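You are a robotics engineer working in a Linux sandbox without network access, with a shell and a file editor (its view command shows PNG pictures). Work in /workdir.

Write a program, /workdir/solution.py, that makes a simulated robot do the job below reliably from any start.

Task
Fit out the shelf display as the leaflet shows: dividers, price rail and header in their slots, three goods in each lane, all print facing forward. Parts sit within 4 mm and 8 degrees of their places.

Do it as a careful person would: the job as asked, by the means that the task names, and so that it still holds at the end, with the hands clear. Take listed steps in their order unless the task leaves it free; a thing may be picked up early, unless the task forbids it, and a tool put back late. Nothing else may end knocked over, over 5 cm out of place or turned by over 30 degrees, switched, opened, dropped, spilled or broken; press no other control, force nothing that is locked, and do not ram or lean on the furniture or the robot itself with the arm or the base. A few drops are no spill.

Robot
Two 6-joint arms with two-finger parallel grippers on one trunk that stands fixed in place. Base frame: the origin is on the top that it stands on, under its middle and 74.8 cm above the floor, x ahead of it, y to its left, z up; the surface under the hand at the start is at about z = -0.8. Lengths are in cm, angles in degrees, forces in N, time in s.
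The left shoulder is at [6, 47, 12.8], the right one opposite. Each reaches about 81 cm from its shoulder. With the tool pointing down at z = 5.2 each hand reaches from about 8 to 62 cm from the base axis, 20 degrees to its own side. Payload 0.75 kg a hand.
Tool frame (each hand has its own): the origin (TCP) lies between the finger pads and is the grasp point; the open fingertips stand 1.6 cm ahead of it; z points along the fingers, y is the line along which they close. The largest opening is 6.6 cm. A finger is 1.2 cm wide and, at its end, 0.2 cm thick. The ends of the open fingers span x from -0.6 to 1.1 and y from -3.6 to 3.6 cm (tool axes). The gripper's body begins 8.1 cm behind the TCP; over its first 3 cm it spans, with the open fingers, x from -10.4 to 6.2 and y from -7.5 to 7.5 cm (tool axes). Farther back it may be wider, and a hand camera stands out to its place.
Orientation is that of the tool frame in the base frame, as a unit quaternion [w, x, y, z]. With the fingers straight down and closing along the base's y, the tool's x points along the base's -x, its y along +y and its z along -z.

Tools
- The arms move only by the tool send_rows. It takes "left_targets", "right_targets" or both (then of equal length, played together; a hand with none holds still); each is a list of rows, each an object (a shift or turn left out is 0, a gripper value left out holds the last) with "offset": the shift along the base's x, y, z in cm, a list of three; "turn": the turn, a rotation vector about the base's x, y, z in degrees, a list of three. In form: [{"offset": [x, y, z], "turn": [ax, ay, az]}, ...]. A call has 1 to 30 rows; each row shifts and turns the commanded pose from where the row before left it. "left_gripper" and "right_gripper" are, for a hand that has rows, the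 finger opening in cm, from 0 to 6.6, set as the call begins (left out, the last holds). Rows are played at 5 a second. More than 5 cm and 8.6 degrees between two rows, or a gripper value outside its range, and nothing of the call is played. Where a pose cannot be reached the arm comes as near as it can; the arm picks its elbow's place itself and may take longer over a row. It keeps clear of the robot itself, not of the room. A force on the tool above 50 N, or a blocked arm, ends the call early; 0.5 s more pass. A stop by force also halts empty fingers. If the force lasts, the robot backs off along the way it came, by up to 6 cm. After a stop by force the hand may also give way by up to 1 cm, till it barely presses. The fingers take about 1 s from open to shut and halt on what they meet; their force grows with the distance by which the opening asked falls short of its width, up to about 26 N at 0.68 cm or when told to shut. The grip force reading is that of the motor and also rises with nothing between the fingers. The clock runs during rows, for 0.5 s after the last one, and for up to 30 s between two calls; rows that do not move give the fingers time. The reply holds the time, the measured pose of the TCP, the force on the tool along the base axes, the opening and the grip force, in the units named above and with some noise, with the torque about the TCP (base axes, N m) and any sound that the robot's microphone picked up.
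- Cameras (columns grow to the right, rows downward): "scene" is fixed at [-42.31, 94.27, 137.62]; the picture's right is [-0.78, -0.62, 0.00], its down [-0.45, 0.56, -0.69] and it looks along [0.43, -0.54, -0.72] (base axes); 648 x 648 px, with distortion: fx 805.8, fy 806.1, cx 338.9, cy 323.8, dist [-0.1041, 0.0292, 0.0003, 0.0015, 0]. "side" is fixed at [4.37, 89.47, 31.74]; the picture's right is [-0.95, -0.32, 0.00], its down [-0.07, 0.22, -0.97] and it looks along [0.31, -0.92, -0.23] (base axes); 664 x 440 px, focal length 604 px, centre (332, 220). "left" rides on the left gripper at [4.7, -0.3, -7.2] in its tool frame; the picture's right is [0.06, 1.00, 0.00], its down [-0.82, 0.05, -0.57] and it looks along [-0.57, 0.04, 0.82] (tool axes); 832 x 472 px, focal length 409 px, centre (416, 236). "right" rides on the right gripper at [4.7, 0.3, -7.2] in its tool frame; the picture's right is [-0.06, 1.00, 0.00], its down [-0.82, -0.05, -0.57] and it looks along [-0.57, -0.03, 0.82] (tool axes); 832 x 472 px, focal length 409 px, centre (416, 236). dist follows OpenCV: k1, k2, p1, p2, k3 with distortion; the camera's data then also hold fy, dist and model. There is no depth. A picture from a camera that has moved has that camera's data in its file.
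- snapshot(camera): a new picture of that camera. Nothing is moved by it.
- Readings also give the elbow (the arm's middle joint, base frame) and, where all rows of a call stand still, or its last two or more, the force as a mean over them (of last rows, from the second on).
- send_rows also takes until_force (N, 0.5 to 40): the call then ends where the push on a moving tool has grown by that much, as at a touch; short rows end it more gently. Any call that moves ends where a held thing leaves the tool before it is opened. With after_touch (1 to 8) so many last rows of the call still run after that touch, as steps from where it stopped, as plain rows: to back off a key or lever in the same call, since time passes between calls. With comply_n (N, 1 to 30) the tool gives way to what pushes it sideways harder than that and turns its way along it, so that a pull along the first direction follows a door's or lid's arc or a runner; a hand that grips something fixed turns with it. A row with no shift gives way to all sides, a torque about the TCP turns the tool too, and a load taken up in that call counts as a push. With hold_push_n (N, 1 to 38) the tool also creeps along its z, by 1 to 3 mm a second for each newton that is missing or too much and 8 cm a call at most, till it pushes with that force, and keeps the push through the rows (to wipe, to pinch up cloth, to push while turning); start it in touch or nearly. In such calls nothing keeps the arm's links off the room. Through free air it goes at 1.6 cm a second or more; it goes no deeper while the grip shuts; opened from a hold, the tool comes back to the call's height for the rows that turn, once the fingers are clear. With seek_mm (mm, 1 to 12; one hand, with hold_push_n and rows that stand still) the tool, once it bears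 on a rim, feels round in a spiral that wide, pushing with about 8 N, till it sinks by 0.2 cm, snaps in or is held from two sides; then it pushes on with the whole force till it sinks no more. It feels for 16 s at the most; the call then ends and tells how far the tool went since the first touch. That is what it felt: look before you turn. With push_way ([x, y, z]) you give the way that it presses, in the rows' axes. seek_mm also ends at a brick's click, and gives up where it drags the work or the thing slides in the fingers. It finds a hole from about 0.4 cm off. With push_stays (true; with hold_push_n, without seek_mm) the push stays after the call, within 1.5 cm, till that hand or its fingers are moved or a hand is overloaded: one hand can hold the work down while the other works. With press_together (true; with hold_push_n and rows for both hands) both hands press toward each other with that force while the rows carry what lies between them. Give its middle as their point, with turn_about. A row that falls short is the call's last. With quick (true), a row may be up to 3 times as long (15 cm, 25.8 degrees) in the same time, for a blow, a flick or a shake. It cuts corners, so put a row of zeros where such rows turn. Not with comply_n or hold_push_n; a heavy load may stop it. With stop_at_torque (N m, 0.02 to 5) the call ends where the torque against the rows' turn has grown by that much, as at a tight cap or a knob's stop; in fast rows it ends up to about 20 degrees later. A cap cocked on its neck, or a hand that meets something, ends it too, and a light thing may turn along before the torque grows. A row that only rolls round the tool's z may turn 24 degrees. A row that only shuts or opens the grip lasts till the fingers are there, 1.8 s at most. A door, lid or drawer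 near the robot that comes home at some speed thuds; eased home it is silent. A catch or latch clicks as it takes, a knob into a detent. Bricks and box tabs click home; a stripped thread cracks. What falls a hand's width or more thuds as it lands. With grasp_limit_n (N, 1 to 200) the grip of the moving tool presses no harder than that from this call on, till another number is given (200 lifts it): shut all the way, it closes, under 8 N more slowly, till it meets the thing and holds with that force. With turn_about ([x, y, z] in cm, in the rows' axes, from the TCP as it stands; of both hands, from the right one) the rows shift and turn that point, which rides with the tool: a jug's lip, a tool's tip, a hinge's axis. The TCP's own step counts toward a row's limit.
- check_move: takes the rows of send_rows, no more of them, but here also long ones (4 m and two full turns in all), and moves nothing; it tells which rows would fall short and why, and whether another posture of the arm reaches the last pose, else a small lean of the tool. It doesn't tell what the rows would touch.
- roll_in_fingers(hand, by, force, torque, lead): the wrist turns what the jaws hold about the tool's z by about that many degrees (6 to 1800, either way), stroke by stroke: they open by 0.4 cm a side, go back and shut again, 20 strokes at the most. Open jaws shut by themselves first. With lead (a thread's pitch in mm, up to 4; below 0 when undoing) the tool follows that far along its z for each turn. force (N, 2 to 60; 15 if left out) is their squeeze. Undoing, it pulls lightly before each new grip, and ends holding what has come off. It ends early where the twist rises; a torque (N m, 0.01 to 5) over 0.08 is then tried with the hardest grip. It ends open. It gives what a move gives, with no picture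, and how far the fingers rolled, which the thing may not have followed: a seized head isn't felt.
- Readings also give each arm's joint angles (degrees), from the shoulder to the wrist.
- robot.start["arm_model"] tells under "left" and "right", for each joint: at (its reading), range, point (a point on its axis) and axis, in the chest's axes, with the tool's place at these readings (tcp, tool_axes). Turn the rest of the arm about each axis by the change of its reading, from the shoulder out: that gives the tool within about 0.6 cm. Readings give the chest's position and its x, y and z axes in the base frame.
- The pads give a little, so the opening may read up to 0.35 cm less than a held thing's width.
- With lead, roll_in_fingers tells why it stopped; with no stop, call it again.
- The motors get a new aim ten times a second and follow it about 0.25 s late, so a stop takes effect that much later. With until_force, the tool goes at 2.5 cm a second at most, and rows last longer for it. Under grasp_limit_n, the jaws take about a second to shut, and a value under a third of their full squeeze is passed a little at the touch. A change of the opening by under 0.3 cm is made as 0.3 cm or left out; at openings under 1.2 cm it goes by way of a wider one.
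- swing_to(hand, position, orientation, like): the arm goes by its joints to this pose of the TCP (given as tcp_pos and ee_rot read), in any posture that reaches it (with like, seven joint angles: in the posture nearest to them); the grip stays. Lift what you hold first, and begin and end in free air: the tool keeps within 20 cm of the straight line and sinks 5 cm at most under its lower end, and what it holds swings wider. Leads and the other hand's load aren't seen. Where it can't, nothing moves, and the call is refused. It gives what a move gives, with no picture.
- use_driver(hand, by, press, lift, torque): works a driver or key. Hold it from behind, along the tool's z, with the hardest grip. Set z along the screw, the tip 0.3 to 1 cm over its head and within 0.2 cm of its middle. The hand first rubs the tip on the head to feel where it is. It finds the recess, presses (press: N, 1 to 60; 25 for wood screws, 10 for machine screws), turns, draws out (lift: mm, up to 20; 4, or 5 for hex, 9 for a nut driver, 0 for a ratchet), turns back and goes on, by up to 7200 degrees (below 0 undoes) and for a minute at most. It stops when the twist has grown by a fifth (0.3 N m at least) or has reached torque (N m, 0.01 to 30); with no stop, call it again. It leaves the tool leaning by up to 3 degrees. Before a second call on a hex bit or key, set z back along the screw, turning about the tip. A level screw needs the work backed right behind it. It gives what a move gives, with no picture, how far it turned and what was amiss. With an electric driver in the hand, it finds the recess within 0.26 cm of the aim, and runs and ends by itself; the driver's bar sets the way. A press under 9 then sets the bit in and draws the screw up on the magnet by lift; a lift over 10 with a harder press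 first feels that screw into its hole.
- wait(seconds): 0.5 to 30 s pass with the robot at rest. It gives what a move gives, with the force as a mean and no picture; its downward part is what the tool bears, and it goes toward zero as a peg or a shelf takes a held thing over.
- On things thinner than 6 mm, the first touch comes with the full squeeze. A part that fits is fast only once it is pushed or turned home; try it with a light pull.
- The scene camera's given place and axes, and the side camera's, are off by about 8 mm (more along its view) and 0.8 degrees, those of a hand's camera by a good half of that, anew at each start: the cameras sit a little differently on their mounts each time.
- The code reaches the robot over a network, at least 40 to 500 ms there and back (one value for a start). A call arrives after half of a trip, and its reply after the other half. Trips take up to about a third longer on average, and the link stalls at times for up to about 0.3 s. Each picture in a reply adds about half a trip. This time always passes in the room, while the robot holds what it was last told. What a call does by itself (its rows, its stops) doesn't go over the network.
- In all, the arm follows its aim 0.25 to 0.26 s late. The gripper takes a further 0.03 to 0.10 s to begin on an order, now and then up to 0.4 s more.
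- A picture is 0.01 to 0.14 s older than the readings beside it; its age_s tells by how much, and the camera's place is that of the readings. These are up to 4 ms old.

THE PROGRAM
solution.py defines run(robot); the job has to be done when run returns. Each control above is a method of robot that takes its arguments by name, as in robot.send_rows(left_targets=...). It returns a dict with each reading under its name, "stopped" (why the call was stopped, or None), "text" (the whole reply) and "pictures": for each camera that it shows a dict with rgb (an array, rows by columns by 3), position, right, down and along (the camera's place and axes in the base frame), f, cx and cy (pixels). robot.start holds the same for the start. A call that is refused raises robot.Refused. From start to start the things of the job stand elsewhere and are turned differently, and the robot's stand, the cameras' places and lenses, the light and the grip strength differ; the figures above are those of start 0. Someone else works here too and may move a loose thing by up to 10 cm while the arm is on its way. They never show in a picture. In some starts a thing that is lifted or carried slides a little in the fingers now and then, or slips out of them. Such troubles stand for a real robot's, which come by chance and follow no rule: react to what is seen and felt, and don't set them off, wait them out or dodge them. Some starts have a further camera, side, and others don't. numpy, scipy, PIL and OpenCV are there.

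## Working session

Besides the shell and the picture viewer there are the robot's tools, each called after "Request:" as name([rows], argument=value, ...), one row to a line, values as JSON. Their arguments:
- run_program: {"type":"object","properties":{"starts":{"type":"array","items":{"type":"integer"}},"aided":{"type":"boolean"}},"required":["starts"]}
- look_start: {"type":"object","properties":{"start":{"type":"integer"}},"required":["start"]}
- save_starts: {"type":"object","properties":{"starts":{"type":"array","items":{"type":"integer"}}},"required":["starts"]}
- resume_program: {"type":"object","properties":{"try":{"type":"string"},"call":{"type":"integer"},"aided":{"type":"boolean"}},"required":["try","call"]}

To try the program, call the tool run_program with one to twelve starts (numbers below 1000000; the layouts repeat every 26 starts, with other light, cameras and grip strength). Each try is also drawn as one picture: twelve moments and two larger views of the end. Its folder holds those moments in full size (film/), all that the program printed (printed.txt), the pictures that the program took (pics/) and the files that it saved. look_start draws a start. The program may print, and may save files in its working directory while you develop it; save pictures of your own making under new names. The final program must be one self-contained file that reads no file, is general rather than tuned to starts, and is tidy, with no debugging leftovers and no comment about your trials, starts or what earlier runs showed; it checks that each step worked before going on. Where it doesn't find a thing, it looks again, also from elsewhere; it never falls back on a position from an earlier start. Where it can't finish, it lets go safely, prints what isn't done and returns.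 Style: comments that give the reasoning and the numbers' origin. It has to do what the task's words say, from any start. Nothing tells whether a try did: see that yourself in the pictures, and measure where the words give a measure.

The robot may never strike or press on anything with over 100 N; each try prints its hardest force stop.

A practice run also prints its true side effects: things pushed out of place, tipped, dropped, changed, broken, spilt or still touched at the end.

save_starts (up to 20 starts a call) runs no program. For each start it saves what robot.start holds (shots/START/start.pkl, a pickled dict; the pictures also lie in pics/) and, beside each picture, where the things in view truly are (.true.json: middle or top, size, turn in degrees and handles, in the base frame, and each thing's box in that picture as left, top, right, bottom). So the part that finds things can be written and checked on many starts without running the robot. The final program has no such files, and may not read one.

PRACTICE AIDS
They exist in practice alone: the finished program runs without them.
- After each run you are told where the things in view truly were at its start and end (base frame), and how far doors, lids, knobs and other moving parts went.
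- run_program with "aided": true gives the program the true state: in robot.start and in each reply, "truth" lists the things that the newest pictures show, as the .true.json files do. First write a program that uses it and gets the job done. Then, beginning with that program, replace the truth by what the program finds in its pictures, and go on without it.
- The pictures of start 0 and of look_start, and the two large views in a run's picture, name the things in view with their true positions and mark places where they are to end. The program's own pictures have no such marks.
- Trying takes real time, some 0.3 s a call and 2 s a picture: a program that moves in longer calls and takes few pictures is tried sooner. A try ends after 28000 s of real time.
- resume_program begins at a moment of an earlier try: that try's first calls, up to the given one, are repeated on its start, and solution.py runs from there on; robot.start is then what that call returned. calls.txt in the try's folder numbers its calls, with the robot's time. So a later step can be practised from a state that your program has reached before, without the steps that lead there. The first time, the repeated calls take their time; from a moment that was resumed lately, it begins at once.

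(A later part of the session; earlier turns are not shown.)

View /workdir/view/a.png

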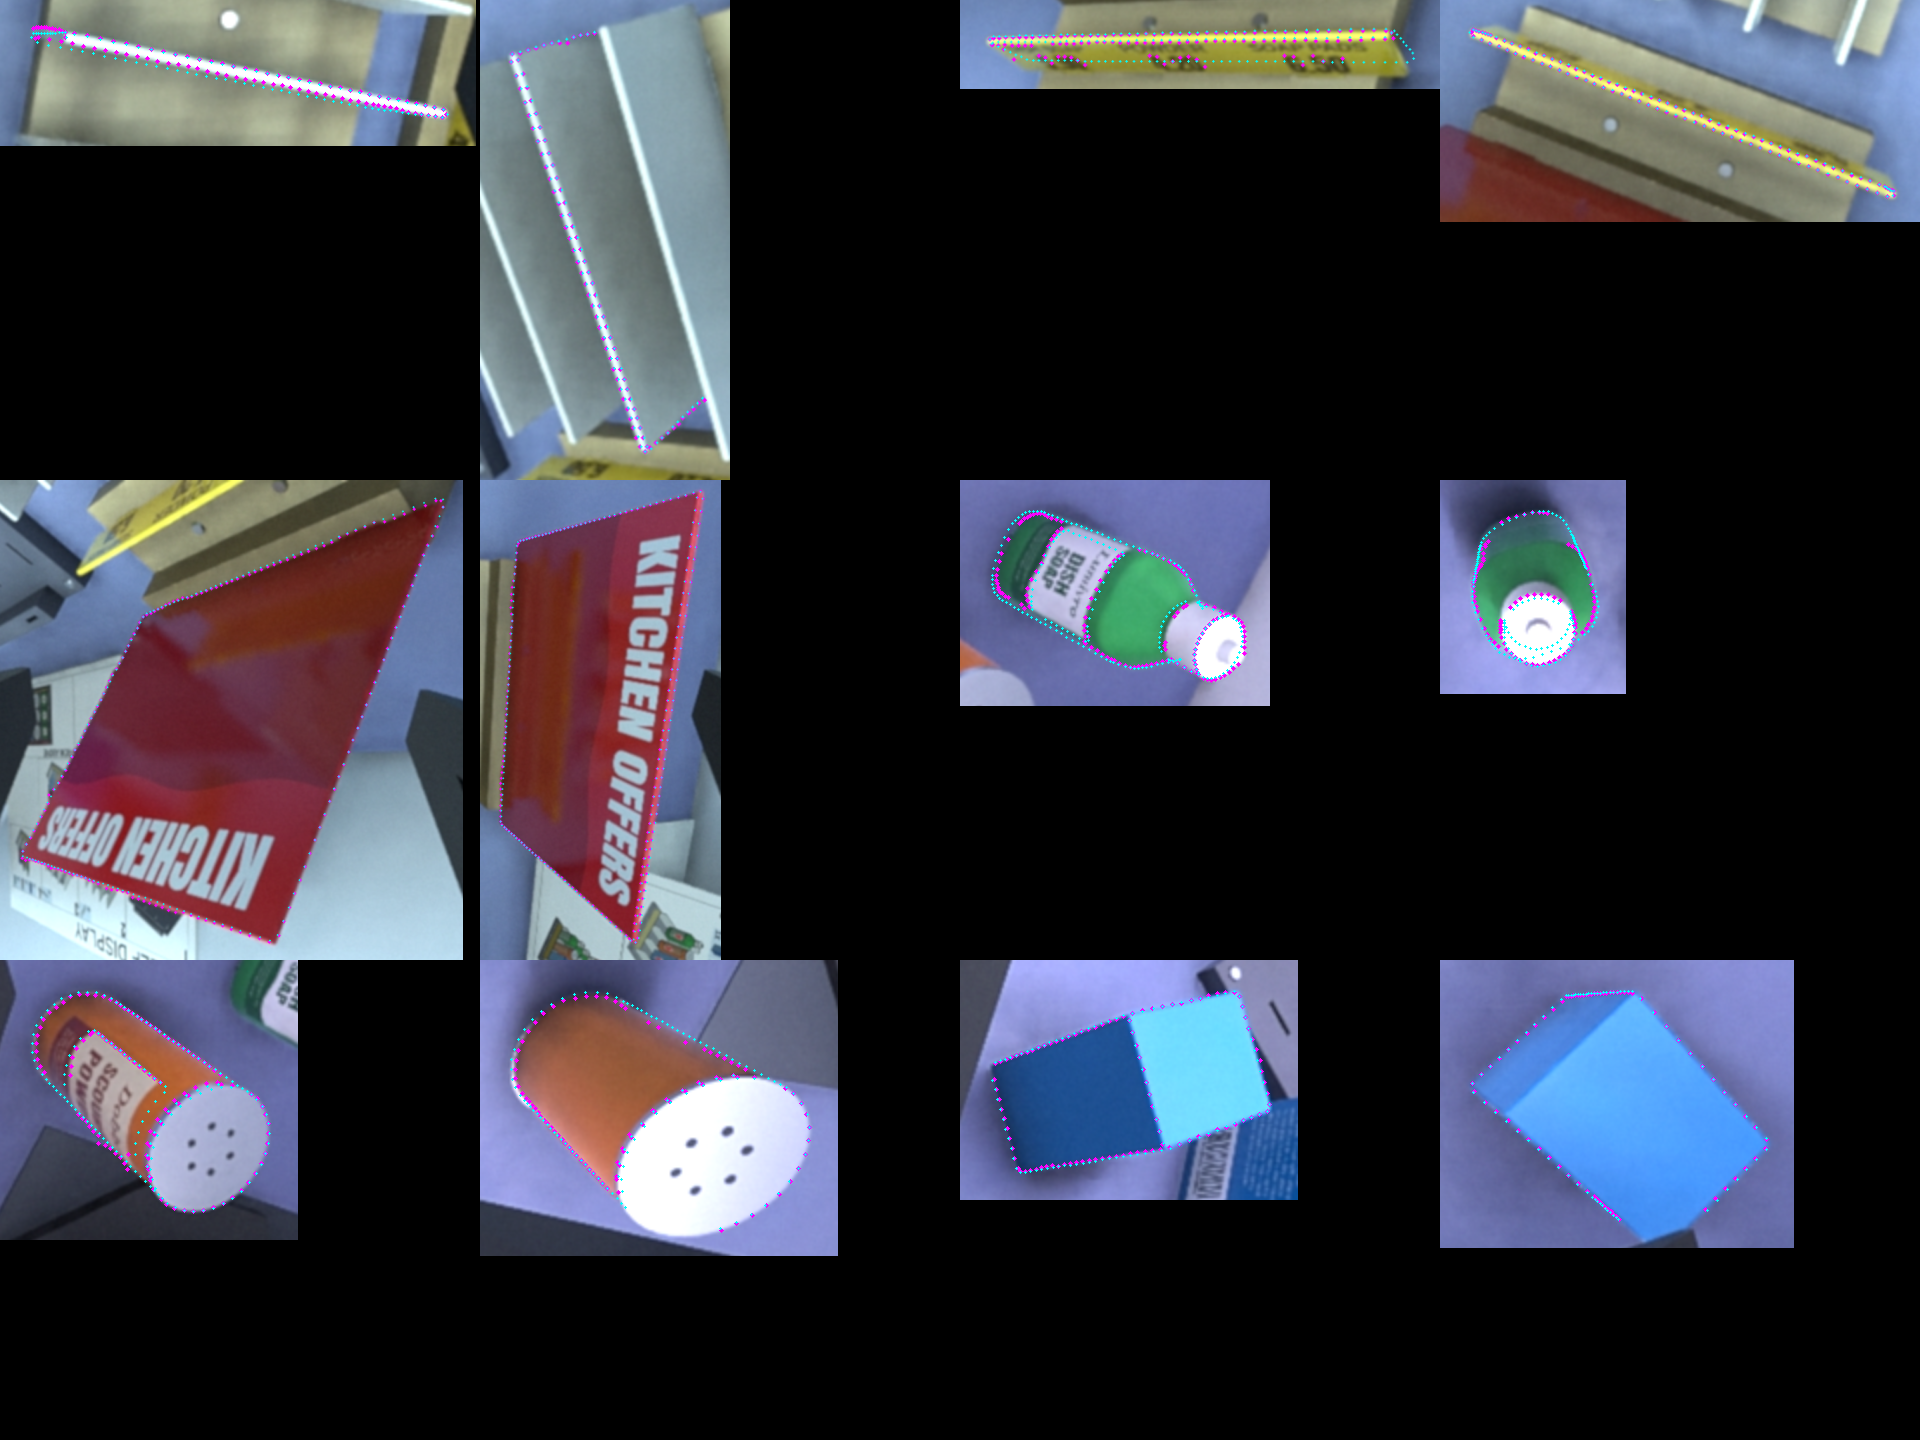

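```bash
cd /workdir; ls; ls dev dev/src runs; wc -l dev/src/*.py; cat dev/src/a_geom.py dev/src/b_solid.py
```

```text
dev
pics
runs
shots
solution.py
start0
view
dev:
__pycache__
aims.py
avg.py
ba.py
base0.py
build.py
calfit.py
calx.py
calx2.py
calx3.py
cam.py
cols.py
devtools.py
errm.py
fing.py
grip.py
gripviews.pkl
kin.py
m_cal.py
m_survey.py
off.py
rect.py
room.py
servo.py
sheet.py
shim.py
sol.py
src
sv2.py
tcal.py
tfit.py
truths.py
vw.py

dev/src:
a_geom.py
b_solid.py
c_arm.py
d_view.py
e_calib.py
f_things.py
g_scene.py
h_move.py

runs:
002_start1
004_start0
005_start0
006_start0
006_start5
007_start0
008_start0
009_start0
010_start0
011_start0
012_start0
012_start17
012_start18
012_start21
012_start7
012_start9
013_start17
013_start9
  136 dev/src/a_geom.py
   77 dev/src/b_solid.py
  229 dev/src/c_arm.py
  160 dev/src/d_view.py
  180 dev/src/e_calib.py
  203 dev/src/f_things.py
   44 dev/src/g_scene.py
  121 dev/src/h_move.py
 1150 total
import copy
import heapq
import itertools
from contextlib import suppress
from functools import cached_property

import cv2
import numpy as np
from scipy import ndimage
from scipy.optimize import least_squares
from scipy.spatial.transform import Rotation

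# ---------------------------------------------------------------------------
# Poses are 4 x 4 matrices in cm, angles are in degrees. The helpers also take
# stacks of them, so that thousands of candidates can be weighed at once.
# ---------------------------------------------------------------------------

X, Y, Z = 0, 1, 2
norm = np.linalg.norm


def shift(x=0.0, y=0.0, z=0.0):
    offset = np.stack(np.broadcast_arrays(x, y, z), -1)
    pose = np.tile(np.eye(4), offset.shape[:-1] + (1, 1))
    pose[..., :3, 3] = offset
    return pose


def turn(axis, degrees):
    angle = np.radians(degrees)
    pose = np.tile(np.eye(4), np.shape(angle) + (1, 1))
    i, j = (axis + 1) % 3, (axis + 2) % 3
    pose[..., i, i] = pose[..., j, j] = np.cos(angle)
    pose[..., j, i] = np.sin(angle)
    pose[..., i, j] = -np.sin(angle)
    return pose


def motion(six):
    """The pose for a shift followed by a rotation vector."""
    pose = np.eye(4)
    pose[:3, :3] = cv2.Rodrigues(np.radians(np.asarray(six[3:], float)))[0]
    pose[:3, 3] = six[:3]
    return pose


def difference(first, second):
    """The shift and rotation vector that take `first` to `second`, in the axes of `first`."""
    step = inverse(first) @ second
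    return np.concatenate([origin(step), Rotation.from_matrix(step[..., :3, :3]).as_rotvec(degrees=True)], -1)


def inverse(pose):
    return np.linalg.inv(pose)


def place(pose, points):
    """Points given in the frame of `pose`, in the outer frame."""
    return np.asarray(points) @ np.swapaxes(pose[..., :3, :3], -1, -2) + pose[..., None, :3, 3]


def origin(pose):
    return pose[..., :3, 3]


def heading(pose):
    return np.degrees(np.arctan2(pose[..., 1, 0] - pose[..., 0, 1], pose[..., 0, 0] + pose[..., 1, 1]))


def lean(pose):
    return np.degrees(np.arccos(np.clip(pose[..., 2, 2], -1, 1)))


def rotation_between(first, second):
    change = second[..., :3, :3] @ np.swapaxes(first[..., :3, :3], -1, -2)
    return Rotation.from_matrix(change).as_rotvec(degrees=True)


def wrap(degrees, period=360.0):
    return (degrees + period / 2) % period - period / 2


def unit(vectors):
    return vectors / np.maximum(norm(vectors, axis=-1, keepdims=True), 1e-9)


def grid(*axes):
    """Every combination of the given values, one flat array an axis."""
    return [a.ravel() for a in np.meshgrid(*axes, indexing="ij")]


def blend(first, second, shares):
    """Poses at these shares of the straight way from `first` to `second`."""
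    share = np.asarray(shares)[:, None]
    poses = shift(*(origin(first) + share * (origin(second) - origin(first))).T)
    turned = Rotation.from_rotvec(share * rotation_between(first, second), degrees=True)
    poses[:, :3, :3] = turned.as_matrix() @ first[:3, :3]
    return poses


def stride(first, second):
    """The size of a step in cm, a turn counted as a row's limits weigh it (5 cm to 8.6 degrees)."""
    return np.maximum(norm(origin(second) - origin(first), axis=-1),
                      norm(rotation_between(first, second), axis=-1) * 5 / 8.6)


# Link lengths as they follow from the joint points in robot.start["arm_model"]. The upper
# arm is L-shaped: 30 cm up, then 5.96 cm forward to the elbow.
UPPER_ARM, ELBOW_STEP, FOREARM, HAND = 30.0, 5.955, 30.0, 19.97
UPPER_SPAN = np.hypot(UPPER_ARM, ELBOW_STEP)
JOINT_AXES = (Z, Y, Y, Z, Y, Z)


def link_poses(seats, joints):
    """Poses of the upper arm, the forearm and the tool, given each joint's seat on the link before it."""
    pose, links = np.eye(4), []
    for seat, axis, angle in zip(seats, JOINT_AXES, np.moveaxis(joints, -1, 0)):
        pose = pose @ seat @ turn(axis, angle)
        links.append(pose)
    return links[1], links[2], pose @ shift(z=HAND)


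def drawn_joints(shoulder, tool):
    """The elbow-up joint angles for a tool pose of the arm as drawn; NaN where it is out of reach."""
    wrist = origin(tool) - HAND * tool[..., :3, 2] - shoulder
    span = norm(wrist, axis=-1)
    waist = np.degrees(np.arctan2(wrist[..., 1], wrist[..., 0]))
    slope = np.degrees(np.arccos(wrist[..., 2] / span))
    with np.errstate(invalid="ignore"):
        above = np.degrees(np.arccos((UPPER_SPAN**2 + span**2 - FOREARM**2) / (2 * UPPER_SPAN * span)))
        below = np.degrees(np.arccos((FOREARM**2 + span**2 - UPPER_SPAN**2) / (2 * FOREARM * span)))
    upper = slope - above - np.degrees(np.arctan2(ELBOW_STEP, UPPER_ARM))
    rest = turn(Y, -slope - below) @ turn(Z, -waist) @ tool
    roll = np.degrees(np.arctan2(rest[..., 1, 2], rest[..., 0, 2]))
    spin = np.degrees(np.arctan2(rest[..., 2, 1], -rest[..., 2, 0]))
    return np.stack([waist, upper, slope + below - upper, roll, lean(rest), spin], -1)


# ---------------------------------------------------------------------------
# Room for moving and seeing: whatever stands still is a set of rounded blocks,
# whatever moves is a set of balls.
# ---------------------------------------------------------------------------

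FAR = 3.0  # clearances beyond this are not told apart


class Solid:
    """A block with the given half sizes whose upright edges are rounded by `radius`."""

    def __init__(self, pose, half, radius=0.0):
        self.pose, self.centre, self.axes = pose, origin(pose), pose[:3, :3]
        self.half, self.radius = np.asarray(half, float), radius
        self.extent = np.abs(self.axes) @ self.half

    @classmethod
    def spanning(cls, pose, xs, ys, zs, radius=0.0):
        low, high = np.array([xs, ys, zs], float).T
        return cls(pose @ shift(*(low + high) / 2), (high - low) / 2, radius)

    def moved(self, pose):
        return Solid(pose @ self.pose, self.half, self.radius)

    def balls(self):
        """Overlapping balls, as rows of x, y, z and radius, that about fill the block."""
        thick = self.half.min()
        inner = self.half - thick
        counts = np.round(2 * inner / max(1.3 * thick, 2.0)).astype(int) + 1
        centres = np.stack(grid(*(np.linspace(-a, a, n) * (n > 1) for a, n in zip(inner, counts))), -1)
        return np.c_[place(self.pose, centres), np.full(len(centres), 1.15 * thick + 0.25)]

    def distance(self, points):
        over = np.abs((points - self.centre) @ self.axes) - self.half
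        a, b, high = over[..., 0] + self.radius, over[..., 1] + self.radius, over[..., 2]
        flat = np.hypot(np.maximum(a, 0), np.maximum(b, 0)) + np.minimum(np.maximum(a, b), 0) - self.radius
        return np.hypot(np.maximum(flat, 0), np.maximum(high, 0)) + np.minimum(np.maximum(flat, high), 0)

    def hides(self, eye, points):
        """Whether the lines of sight from `eye` to `points` pass through the block."""
        start = (eye - self.centre) @ self.axes
        way = (points - eye) @ self.axes + 1e-9
        first, second = (-self.half - start) / way, (self.half - start) / way
        enter, leave = np.minimum(first, second).max(-1), np.maximum(first, second).min(-1)
        enter, leave = np.maximum(enter, 0), np.minimum(leave, 1)
        hidden = enter < leave
        if self.radius:
            middle = eye + (points - eye) * ((enter + leave) / 2)[..., None]
            hidden &= self.distance(middle) < 0.1
        return hidden


def room_among(solids, centres, radii):
    """The least gap between the solids and each of the sets of balls in `centres`."""
    points = centres.reshape(-1, 3)
    radius = np.broadcast_to(radii, centres.shape[:-1]).ravel()
    columns, reach = points.T.copy(), radius + FAR
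    gaps = np.full(len(points), FAR)
    for solid in solids:
        near = np.flatnonzero(np.abs(columns[Y] - solid.centre[Y]) < solid.extent[Y] + reach)
        for axis in (Z, X):
            near = near[np.abs(columns[axis, near] - solid.centre[axis]) < solid.extent[axis] + reach[near]]
        if len(near):
            gaps[near] = np.minimum(gaps[near], solid.distance(points[near]) - radius[near])
    return gaps.reshape(centres.shape[:-1]).min(-1)


def in_sight(solids, eye, points):
    free = np.ones(np.broadcast_shapes(eye.shape, points.shape)[:-1], bool)
    ends = np.vstack([eye.reshape(-1, 3), points])
    low, high = ends.min(0), ends.max(0)
    for solid in solids:
        if (solid.centre + solid.extent > low).all() and (solid.centre - solid.extent < high).all():
            free &= ~solid.hides(eye, points)
    return free
```

```bash
cd /workdir; cat dev/src/c_arm.py dev/src/d_view.py
```

```text
# ---------------------------------------------------------------------------
# The arms: their shape, their limits, and how to get soft joints with friction
# to where they are wanted.
# ---------------------------------------------------------------------------

WIDEST = 6.6
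# Inside the joints' ranges, and away from the stretched elbow and the straight wrist.
JOINT_LOW = np.array([-172, -100, 26, -172, 12, -172])
JOINT_HIGH = np.array([172, 66, 172, 172, 123, 172])

# Blocks around the arm, measured in pictures from the other hand: link, x, y and z range.
ARM_BLOCKS = [(0, (-3, 3), (-4.5, 4.5), (5, 30)),              # upper arm
              (0, (-3, 9), (-5, 5), (27, 33)),                 # elbow
              (1, (-3, 3), (-3, 3), (2, 32)),                  # forearm
              (2, (-3.2, 3.2), (-3.2, 3.2), (-22, -13)),       # wrist
              (2, (-11.7, 1.7), (-2.4, 2.4), (-13.7, -9.3)),   # motor and bracket
              (2, (-2.8, 2.6), (-7.5, 7.5), (-10, -7.5)),      # the fingers' runner
              (2, (2.5, 7), (-1.5, 1.5), (-9.8, -6.8))]        # camera
# Cross sections of a finger: z, its x range, and its y range counted from the pad.
FINGER_SECTIONS = np.array([(1.58, -0.15, 1.1, 0.0, 0.2), (-3.7, -2.2, 2.6, 0.3, 2.6), (-7.0, -2.3, 2.7, 0.3, 2.7)])


def finger_points():
    """Points along the long edges of the finger on the +y side."""
    sections = np.vstack([np.linspace(*FINGER_SECTIONS[:2], 8), np.linspace(*FINGER_SECTIONS[1:], 3)[1:]])
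    return np.array([(x, y, z) for z, back, front, inner, outer in sections
                     for x, y in ((back, inner), (back, outer), ((back + front) / 2, outer), (front, outer), (front, inner))])


ARM_SOLIDS = [(link, Solid.spanning(np.eye(4), *ranges)) for link, *ranges in ARM_BLOCKS]
ARM_BALLS = [(link, solid.balls()) for link, solid in ARM_SOLIDS]
FIRST_HAND_BALL = sum(len(balls) for link, balls in ARM_BALLS if link < 2)
SHOULDER = Solid.spanning(np.eye(4), (-3.5, 3.5), (-5.5, 5.5), (-4, 30), 2.0)
FINGER_BALLS = np.pad(finger_points(), ((0, 0), (0, 1)))


def joint_room(joints):
    """How many degrees the joints keep from their limits; below zero where they can't be had."""
    # With the hand rolled far round, its bracket meets the forearm before the wrist's own limit.
    bracket = JOINT_HIGH[4] - 0.6 * (np.abs(joints[..., 5]) - 125) - joints[..., 4]
    room = np.minimum(np.minimum(joints - JOINT_LOW, JOINT_HIGH - joints).min(-1), bracket)
    return np.nan_to_num(room, nan=-90.0)


def eased(length, top_speed):
    """Shares of the way at which the rows end, with a gentle start and stop."""
    steps = np.arange(int(length / top_speed) + 3) + 1.0
    steps = np.minimum(np.minimum(steps, steps[::-1]), 3)
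    return np.cumsum(steps) / steps.sum()


class Setback(Exception):
    """A step did not go as meant; the job looks again and goes on from what it finds."""


class Lag:
    """How far each joint's aim has to lead it: by its friction, plus a part that weight takes up.

    Both are tracked by a Kalman filter, from where the joints come to rest after each move.
    """

    def __init__(self):
        # Friction as it shows in the joints' readings when a move is reversed.
        self.usual = np.array([0.3, 0.6, 0.45, 0.2, 0.2, 0.4])
        self.values = np.array([self.usual, [0, -0.9, -0.5, 0, 0, 0]]).T
        self.jitter = np.array([0.06, 0.08, 0.13, 0.2, 0.25, 0.25])
        self.doubt = np.array([np.diag([0.3 * friction, 0.5]) ** 2 for friction in self.values[:, 0]])

    def lead(self, push):
        return self.values[:, 0] * push + self.values[:, 1]

    def unsettle(self, degrees):
        self.doubt += np.diag([0.3 * degrees, degrees]) ** 2 * np.array([0.2, 1, 1, 0.3, 0.5, 0.2])[:, None, None]

    def learn(self, push, short_by):
        terms = np.c_[push, np.ones(6)] * (np.abs(push[:, None]) > 0.9)
        spread = np.einsum("jab,jb->ja", self.doubt, terms)
        gain = spread / ((terms * spread).sum(1) + self.jitter**2)[:, None]
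        self.values += gain * np.clip(short_by, -1, 1)[:, None]
        self.values[:, 0] = np.clip(self.values[:, 0], 0.5 * self.usual, 3 * self.usual)
        self.doubt -= gain[:, :, None] * spread[:, None]


class Link:
    """The robot together with its newest readings, which hold for both arms."""

    def __init__(self, robot):
        self.robot, self.reading = robot, robot.start

    def call(self, name, **arguments):
        try:
            self.reading = getattr(self.robot, name)(**arguments)
        except self.robot.Refused as refusal:
            raise Setback(f"the robot refused {name}: {refusal}") from refusal


class Arm:
    def __init__(self, link, side):
        self.link, self.side = link, side
        self.shoulder = np.array([6, 47 if side == "left" else -47, 12.8])
        start = link.robot.start
        self.lens = Lens(start["pictures"][side])
        self.aim = shift(*self.read("tcp_pos"))  # the robot's commanded pose, in its own terms
        self.aim[:3, :3] = Rotation.from_matrix(np.transpose(start["arm_model"][side]["tool_axes"])).as_matrix()
        self.given_mount = inverse(self.aim) @ picture_pose(start["pictures"][side])
        self.drawn = np.array([shift(*self.shoulder), shift(), shift(ELBOW_STEP, 0, UPPER_ARM), shift(z=FOREARM),
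                               shift(), shift(), self.given_mount])
        self.assume(np.zeros((7, 6)))
        self.lag = Lag()
        self.load, self.hold = None, None  # what it holds, and that thing's pose in the tool's frame

    def read(self, name):
        return self.link.reading[f"{self.side}_{name}"]

    @property
    def read_tool(self):
        pose = shift(*self.read("tcp_pos"))
        pose[:3, :3] = Rotation.from_quat(np.roll(self.read("ee_rot"), -1)).as_matrix()
        return pose

    @property
    def joints(self):
        # The tool's pose is given to more digits than the joint angles are.
        return drawn_joints(self.shoulder, self.read_tool)

    @property
    def tool(self):
        return self.tool_at(self.joints)

    @property
    def gap(self):
        return self.read("finger_gap")

    def assume(self, flaws):
        """Take the seats of the six joints and the camera to be off by these shifts and turns."""
        self.flaws = flaws
        *self.seats, self.mount = self.drawn @ [motion(flaw) for flaw in flaws]

    def tool_at(self, joints):
        return link_poses(self.seats, joints)[2]

    def joints_for(self, tool, passes=2):
        """The joint readings at which the tool truly has this pose."""
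        drawn = drawn_joints(self.shoulder, tool)
        joints = drawn - self.flaws[range(6), JOINT_AXES]
        for _ in range(passes):
            joints += wrap(drawn - drawn_joints(self.shoulder, self.tool_at(joints)))
        return joints

    def balls(self, joints, gap, load=None):
        """Centres and radii of the balls around the arm, and around a load given in tool axes."""
        links = link_poses(self.seats, joints)
        finger = FINGER_BALLS + [0, gap / 2, 0, 0]
        groups = ARM_BALLS + [(2, finger), (2, finger * [1, -1, 1, 1])] + ([] if load is None else [(2, load)])
        centres = np.concatenate([place(links[link], balls[:, :3]) for link, balls in groups], -2)
        return centres, np.concatenate([balls[:, 3] for _, balls in groups])

    def room(self, joints, solids, gap, load=None):
        """The least gap to the solids, and between the hand and its own shoulder."""
        centres, radii = self.balls(joints, gap, load)
        hand = place(inverse(link_poses(self.seats, joints)[0]), centres[..., FIRST_HAND_BALL:, :])
        return np.minimum(room_among(solids, centres, radii), room_among([SHOULDER], hand, radii[FIRST_HAND_BALL:]))

    def solids(self, joints=None, gap=None):
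        links = link_poses(self.seats, self.joints if joints is None else joints)
        solids = [solid.moved(links[link]) for link, solid in ARM_SOLIDS]
        pad = (self.gap if gap is None else gap) / 2
        sections = np.vstack([np.linspace(*FINGER_SECTIONS[:2], 4), FINGER_SECTIONS[2]])
        for side, (thin, (z, back, front, _, outer)) in itertools.product((1, -1), zip(sections, sections[1:])):
            solids.append(Solid.spanning(links[2], (back, front), sorted((side * pad, side * (pad + outer))), (z, thin[0])))
        return solids

    def reset_aim(self):
        """Rows count from the commanded pose, which no reading gives; an absolute move makes it known."""
        self.aim = shift(z=0.5) @ self.read_tool
        orientation = np.roll(Rotation.from_matrix(self.aim[:3, :3]).as_quat(), 1)
        self.link.call("swing_to", hand=self.side, position=origin(self.aim).tolist(),
                       orientation=orientation.tolist(), like=self.read("joint angles"))

    def send(self, aims, gap=None, **options):
        """Play rows that take the robot's commanded pose through `aims`."""
        rows = [{"offset": (origin(after) - origin(before)).tolist(), "turn": rotation_between(before, after).tolist()}
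                for before, after in zip([self.aim, *aims], aims)]
        if gap is not None:
            options[f"{self.side}_gripper"] = float(np.clip(gap, 0, WIDEST))
        for first in range(0, len(rows), 30):
            self.link.call("send_rows", **{f"{self.side}_targets": rows[first:first + 30]}, **options)
            self.aim = aims[:first + 30][-1]
            # After a stop, or rows that fell short, the robot counts on from where the tool is.
            if self.link.reading["stopped"] or "as far as the arm can" in self.link.reading["text"]:
                self.aim = self.read_tool
                raise Setback(f"the {self.side} arm stopped: {self.link.reading['stopped'] or 'out of reach'}")

    def play(self, path, free=True):
        """Take the joints through `path`, a row each; `free` says that nothing will be touched."""
        if joint_room(path).min() < min(joint_room(self.joints), 0) - 2:
            raise Setback(f"the {self.side} arm cannot reach that far")
        steps = np.diff(np.vstack([self.joints, path]), axis=0)
        # A joint with next to nothing to do is left in the middle of its friction band.
        push = np.clip(steps * len(path) / self.lag.jitter, -1, 1)
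        aims = link_poses(self.drawn, path + self.lag.lead(push))[2]
        self.send([*aims, aims[-1], aims[-1]])  # two still rows let it come to rest before it is read
        self.lag.unsettle(0.02 + 0.01 * norm(steps.sum(0)[1:5]))
        if free:
            self.lag.learn(push[-1], path[-1] - self.joints)

    def sweep(self, joints, speed):
        """Go straight in joint space, `speed` cm a row at most."""
        start = self.joints
        tools = self.tool_at(np.linspace(start, joints, 9))
        length = 8 * stride(tools[:-1], tools[1:]).max()
        self.play(start + eased(length, speed)[:, None] * (joints - start))

    def glide(self, tool, speed=1.0, free=True):
        """Take the tool along a straight line."""
        self.play(self.joints_for(blend(self.tool, tool, eased(stride(self.tool, tool), speed))), free)

    def settle(self, tool, point=(0, 0, 0), within=0.1, tries=6):
        """Glide to `tool`, and mend what is left until `point`, which rides with it, is in place."""
        for _ in range(tries):
            miss = (place(self.tool, [point]) - place(tool, [point]))[0]
            if norm(miss * [1, 1, 0.6]) < within and norm(rotation_between(self.tool, tool)) < 0.4 + 3 * within:
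                break
            self.glide(tool)

    def grip(self, gap, **options):
        self.send([self.aim], gap, **options)


# ---------------------------------------------------------------------------
# Pictures. All measuring is done with the two hand cameras.
# ---------------------------------------------------------------------------

# Corners of a finger's outline as its own camera sees it, in tool axes with y counted from
# the pad: outer knee, outer tip, the two ends of the pad's front edge, inner knee.
# They were triangulated from pictures at several openings.
FINGER_OUTLINE = np.array([[1.914, 2.497, -3.7], [0.851, 0.166, 1.6], [1.08, 0.0, 1.58],
                           [-0.131, -0.011, 1.561], [-2.007, 0.508, -3.7]])

# Tints as hue, its spread and the least saturation. They hold once the colour cast is taken
# out, for which the grey fingers serve; the table then stays under a saturation of 0.25.
BLUE, GREEN, ORANGE, YELLOW, RED = (208, 28, 0.36), (132, 36, 0.3), (22, 14, 0.42), (49, 11, 0.42), (0, 24, 0.36)
WHITE = ()


class Lens:
    """A hand camera's pinhole model, and the part of its picture that the fingers leave free."""

    def __init__(self, picture):
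        self.focal = np.array([picture["f"], picture.get("fy", picture["f"])])
        # The given centre counts from a pixel's corner, array indices from its middle.
        self.centre = np.array([picture["cx"], picture["cy"]]) - 0.5
        self.size = np.array(picture["rgb"].shape[1::-1])
        self.matrix = np.array([[self.focal[0], 0, self.centre[0]], [0, self.focal[1], self.centre[1]], [0, 0, 1]])
        self.balance = np.ones(3, np.float32)

    def project(self, camera, points):
        local = (points - origin(camera)[..., None, :]) @ camera[..., :3, :3]
        return local[..., :2] / np.maximum(local[..., 2:], 0.05) * self.focal + self.centre

    def free_area(self, mount, gap):
        free = np.zeros(self.size[::-1], np.uint8)
        free[3:-3, 3:-3] = 1
        blade = np.vstack([FINGER_OUTLINE, [[-2.3, 0.5, -5], [-2, 2.7, -5]]])
        knee = np.array(list(itertools.product([-2.3, 2.6], [0.3, 2.7], [-4, -6])))
        for side, part in itertools.product((1, -1), (blade, knee)):
            corners = self.project(mount, (part + [0, gap / 2, 0]) * [1, side, 1])
            hull = cv2.convexHull(corners.round().astype(np.int32))
            cv2.fillConvexPoly(free, hull, 0)
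            cv2.polylines(free, [hull], True, 0, 11)
        return free.astype(bool)

    def within(self, area, pixels):
        column, row = np.moveaxis(np.clip(pixels + 0.5, 0, self.size - 1).astype(int), -1, 0)
        return area[row, column]


class View:
    """One picture of a hand camera. Its pose follows the arm's calibration as that improves."""

    def __init__(self, arm, picture, gap, in_front):
        self.arm, self.lens, self.gap, self.in_front = arm, arm.lens, gap, in_front
        self.rgb = np.ascontiguousarray(picture["rgb"])
        if "dist" in picture:
            self.rgb = cv2.undistort(self.rgb, self.lens.matrix, np.asarray(picture["dist"], float))
        self.joints = drawn_joints(arm.shoulder, picture_pose(picture) @ inverse(arm.given_mount))

    @property
    def pose(self):
        return self.arm.tool_at(self.joints) @ self.arm.mount

    @cached_property
    def area(self):
        return self.lens.free_area(self.arm.mount, self.gap)

    def project(self, points):
        return self.lens.project(self.pose, points)

    def sees(self, points, solids=()):
        seen = self.lens.within(self.area, self.project(points))
        seen[seen] = in_sight([*solids, *self.in_front], origin(self.pose), points[seen])
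        return seen

    def colours(self, pixels):
        flat = pixels.reshape(-1, 2)
        # cv2.remap wants a 2-D map with fewer than 2^15 columns.
        padded = np.resize(flat, (len(flat) // 1024 + 1, 1024, 2)).astype(np.float32)
        found = cv2.remap(self.rgb, padded, None, cv2.INTER_LINEAR, borderMode=cv2.BORDER_REPLICATE)
        return found.reshape(-1, 3)[:len(flat)].reshape(*pixels.shape[:-1], 3) * self.lens.balance

    def finger_colour(self):
        x, side, z = grid([0.2, 0.5, 0.8], [-1, 1], [0.8, 1.0, 1.2])
        return self.colours(self.lens.project(self.arm.mount, np.c_[x, side * self.gap / 2, z])).mean(0)

    def tinted(self, tint):
        """For each pixel of the picture at half size, how much it has the tint."""
        small = cv2.resize(self.rgb, None, fx=0.5, fy=0.5, interpolation=cv2.INTER_AREA)
        like = likeness(small * self.lens.balance, tint)
        if tint == WHITE:  # white is told from grey by outshining what lies around it
            light = small.min(2)
            like *= np.clip((light / (cv2.medianBlur(light, 121) + 1.0) - 1.1) / 0.35, 0, 1)
        return like

    def find_edges(self, camera, points, tangents, reach, strength):
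        """Look across the projected edges, `reach` pixels each way, for where `strength` peaks.

        Seen in the picture, an edge's inner side is on the right of its tangent. Gives which
        points found an edge, where it lies and its normal.
        """
        pixels = self.lens.project(camera, points)
        along = unit(self.lens.project(camera, points + 0.01 * tangents) - pixels)
        normals = np.stack([along[:, 1], -along[:, 0]], -1)
        steps = np.arange(-reach - 2.5, reach + 2.6, 0.5)
        lines = pixels[:, None] + steps[:, None] * normals[:, None]
        strips = lines + np.array([-1, 0, 1])[:, None, None, None] * along[:, None]
        merit = strength(self.colours(strips).mean(0))
        # Of two like edges the nearer one is the likelier.
        best = (merit * (1 - 0.4 * (steps / reach) ** 2))[:, 5:-5].argmax(1) + 5
        before, peak, after = (merit[np.arange(len(best)), best + k] for k in (-1, 0, 1))
        between = 0.5 * (before - after) / np.minimum(before + after - 2 * peak, -1e-9)
        found = (peak > 1) & (np.abs(between) < 1)
        return found, pixels + (steps[best] + 0.5 * between)[:, None] * normals, normals


def picture_pose(picture):
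    pose = shift(*picture["position"])
    axes = np.array([picture["right"], picture["down"], picture["along"]]).T
    pose[:3, :3] = Rotation.from_matrix(axes).as_matrix()
    return pose


class Edges:
    """Model points together with where their edges were found in one view."""

    def __init__(self, view, points, found, pixels, normals):
        self.view, self.sought = view, len(points)
        self.points, self.pixels, self.normals = points[found], pixels[found], normals[found]

    def misfit(self, camera):
        """Distances in pixels, with `camera` given in the frame of the model points."""
        return ((self.view.lens.project(camera, self.points) - self.pixels) * self.normals).sum(1)


def along_edge(start, end, count, inset=0.1):
    """Points along an edge, clear of its corners, each with the edge's direction."""
    start, end = np.asarray(start, float), np.asarray(end, float)
    share = np.linspace(inset, 1 - inset, count)[:, None]
    return np.hstack([start + share * (end - start), np.tile(unit(end - start), (count, 1))])


def slope(profiles):
    """The change a pixel along profiles that are sampled every half pixel."""
    return 2 * ndimage.gaussian_filter1d(profiles, 1.3, axis=1, order=1, mode="nearest")


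def dark_inside(profiles):
    """Edge strength, in units of what grain alone can give, of a step from dark to light."""
    return slope(profiles.mean(-1)) / 4


def likeness(rgb, tint):
    hue, saturation, value = np.moveaxis(cv2.cvtColor(rgb.astype(np.float32), cv2.COLOR_RGB2HSV), -1, 0)
    if tint == WHITE:
        return np.clip((0.36 - saturation) / 0.16, 0, 1)
    middle, spread, least = tint
    shares = (saturation - least) / 0.14 + 0.5, (spread - np.abs(wrap(hue - middle))) / 6 + 0.5, value / 15 - 1
    return np.clip(shares, 0, 1).prod(0)
```

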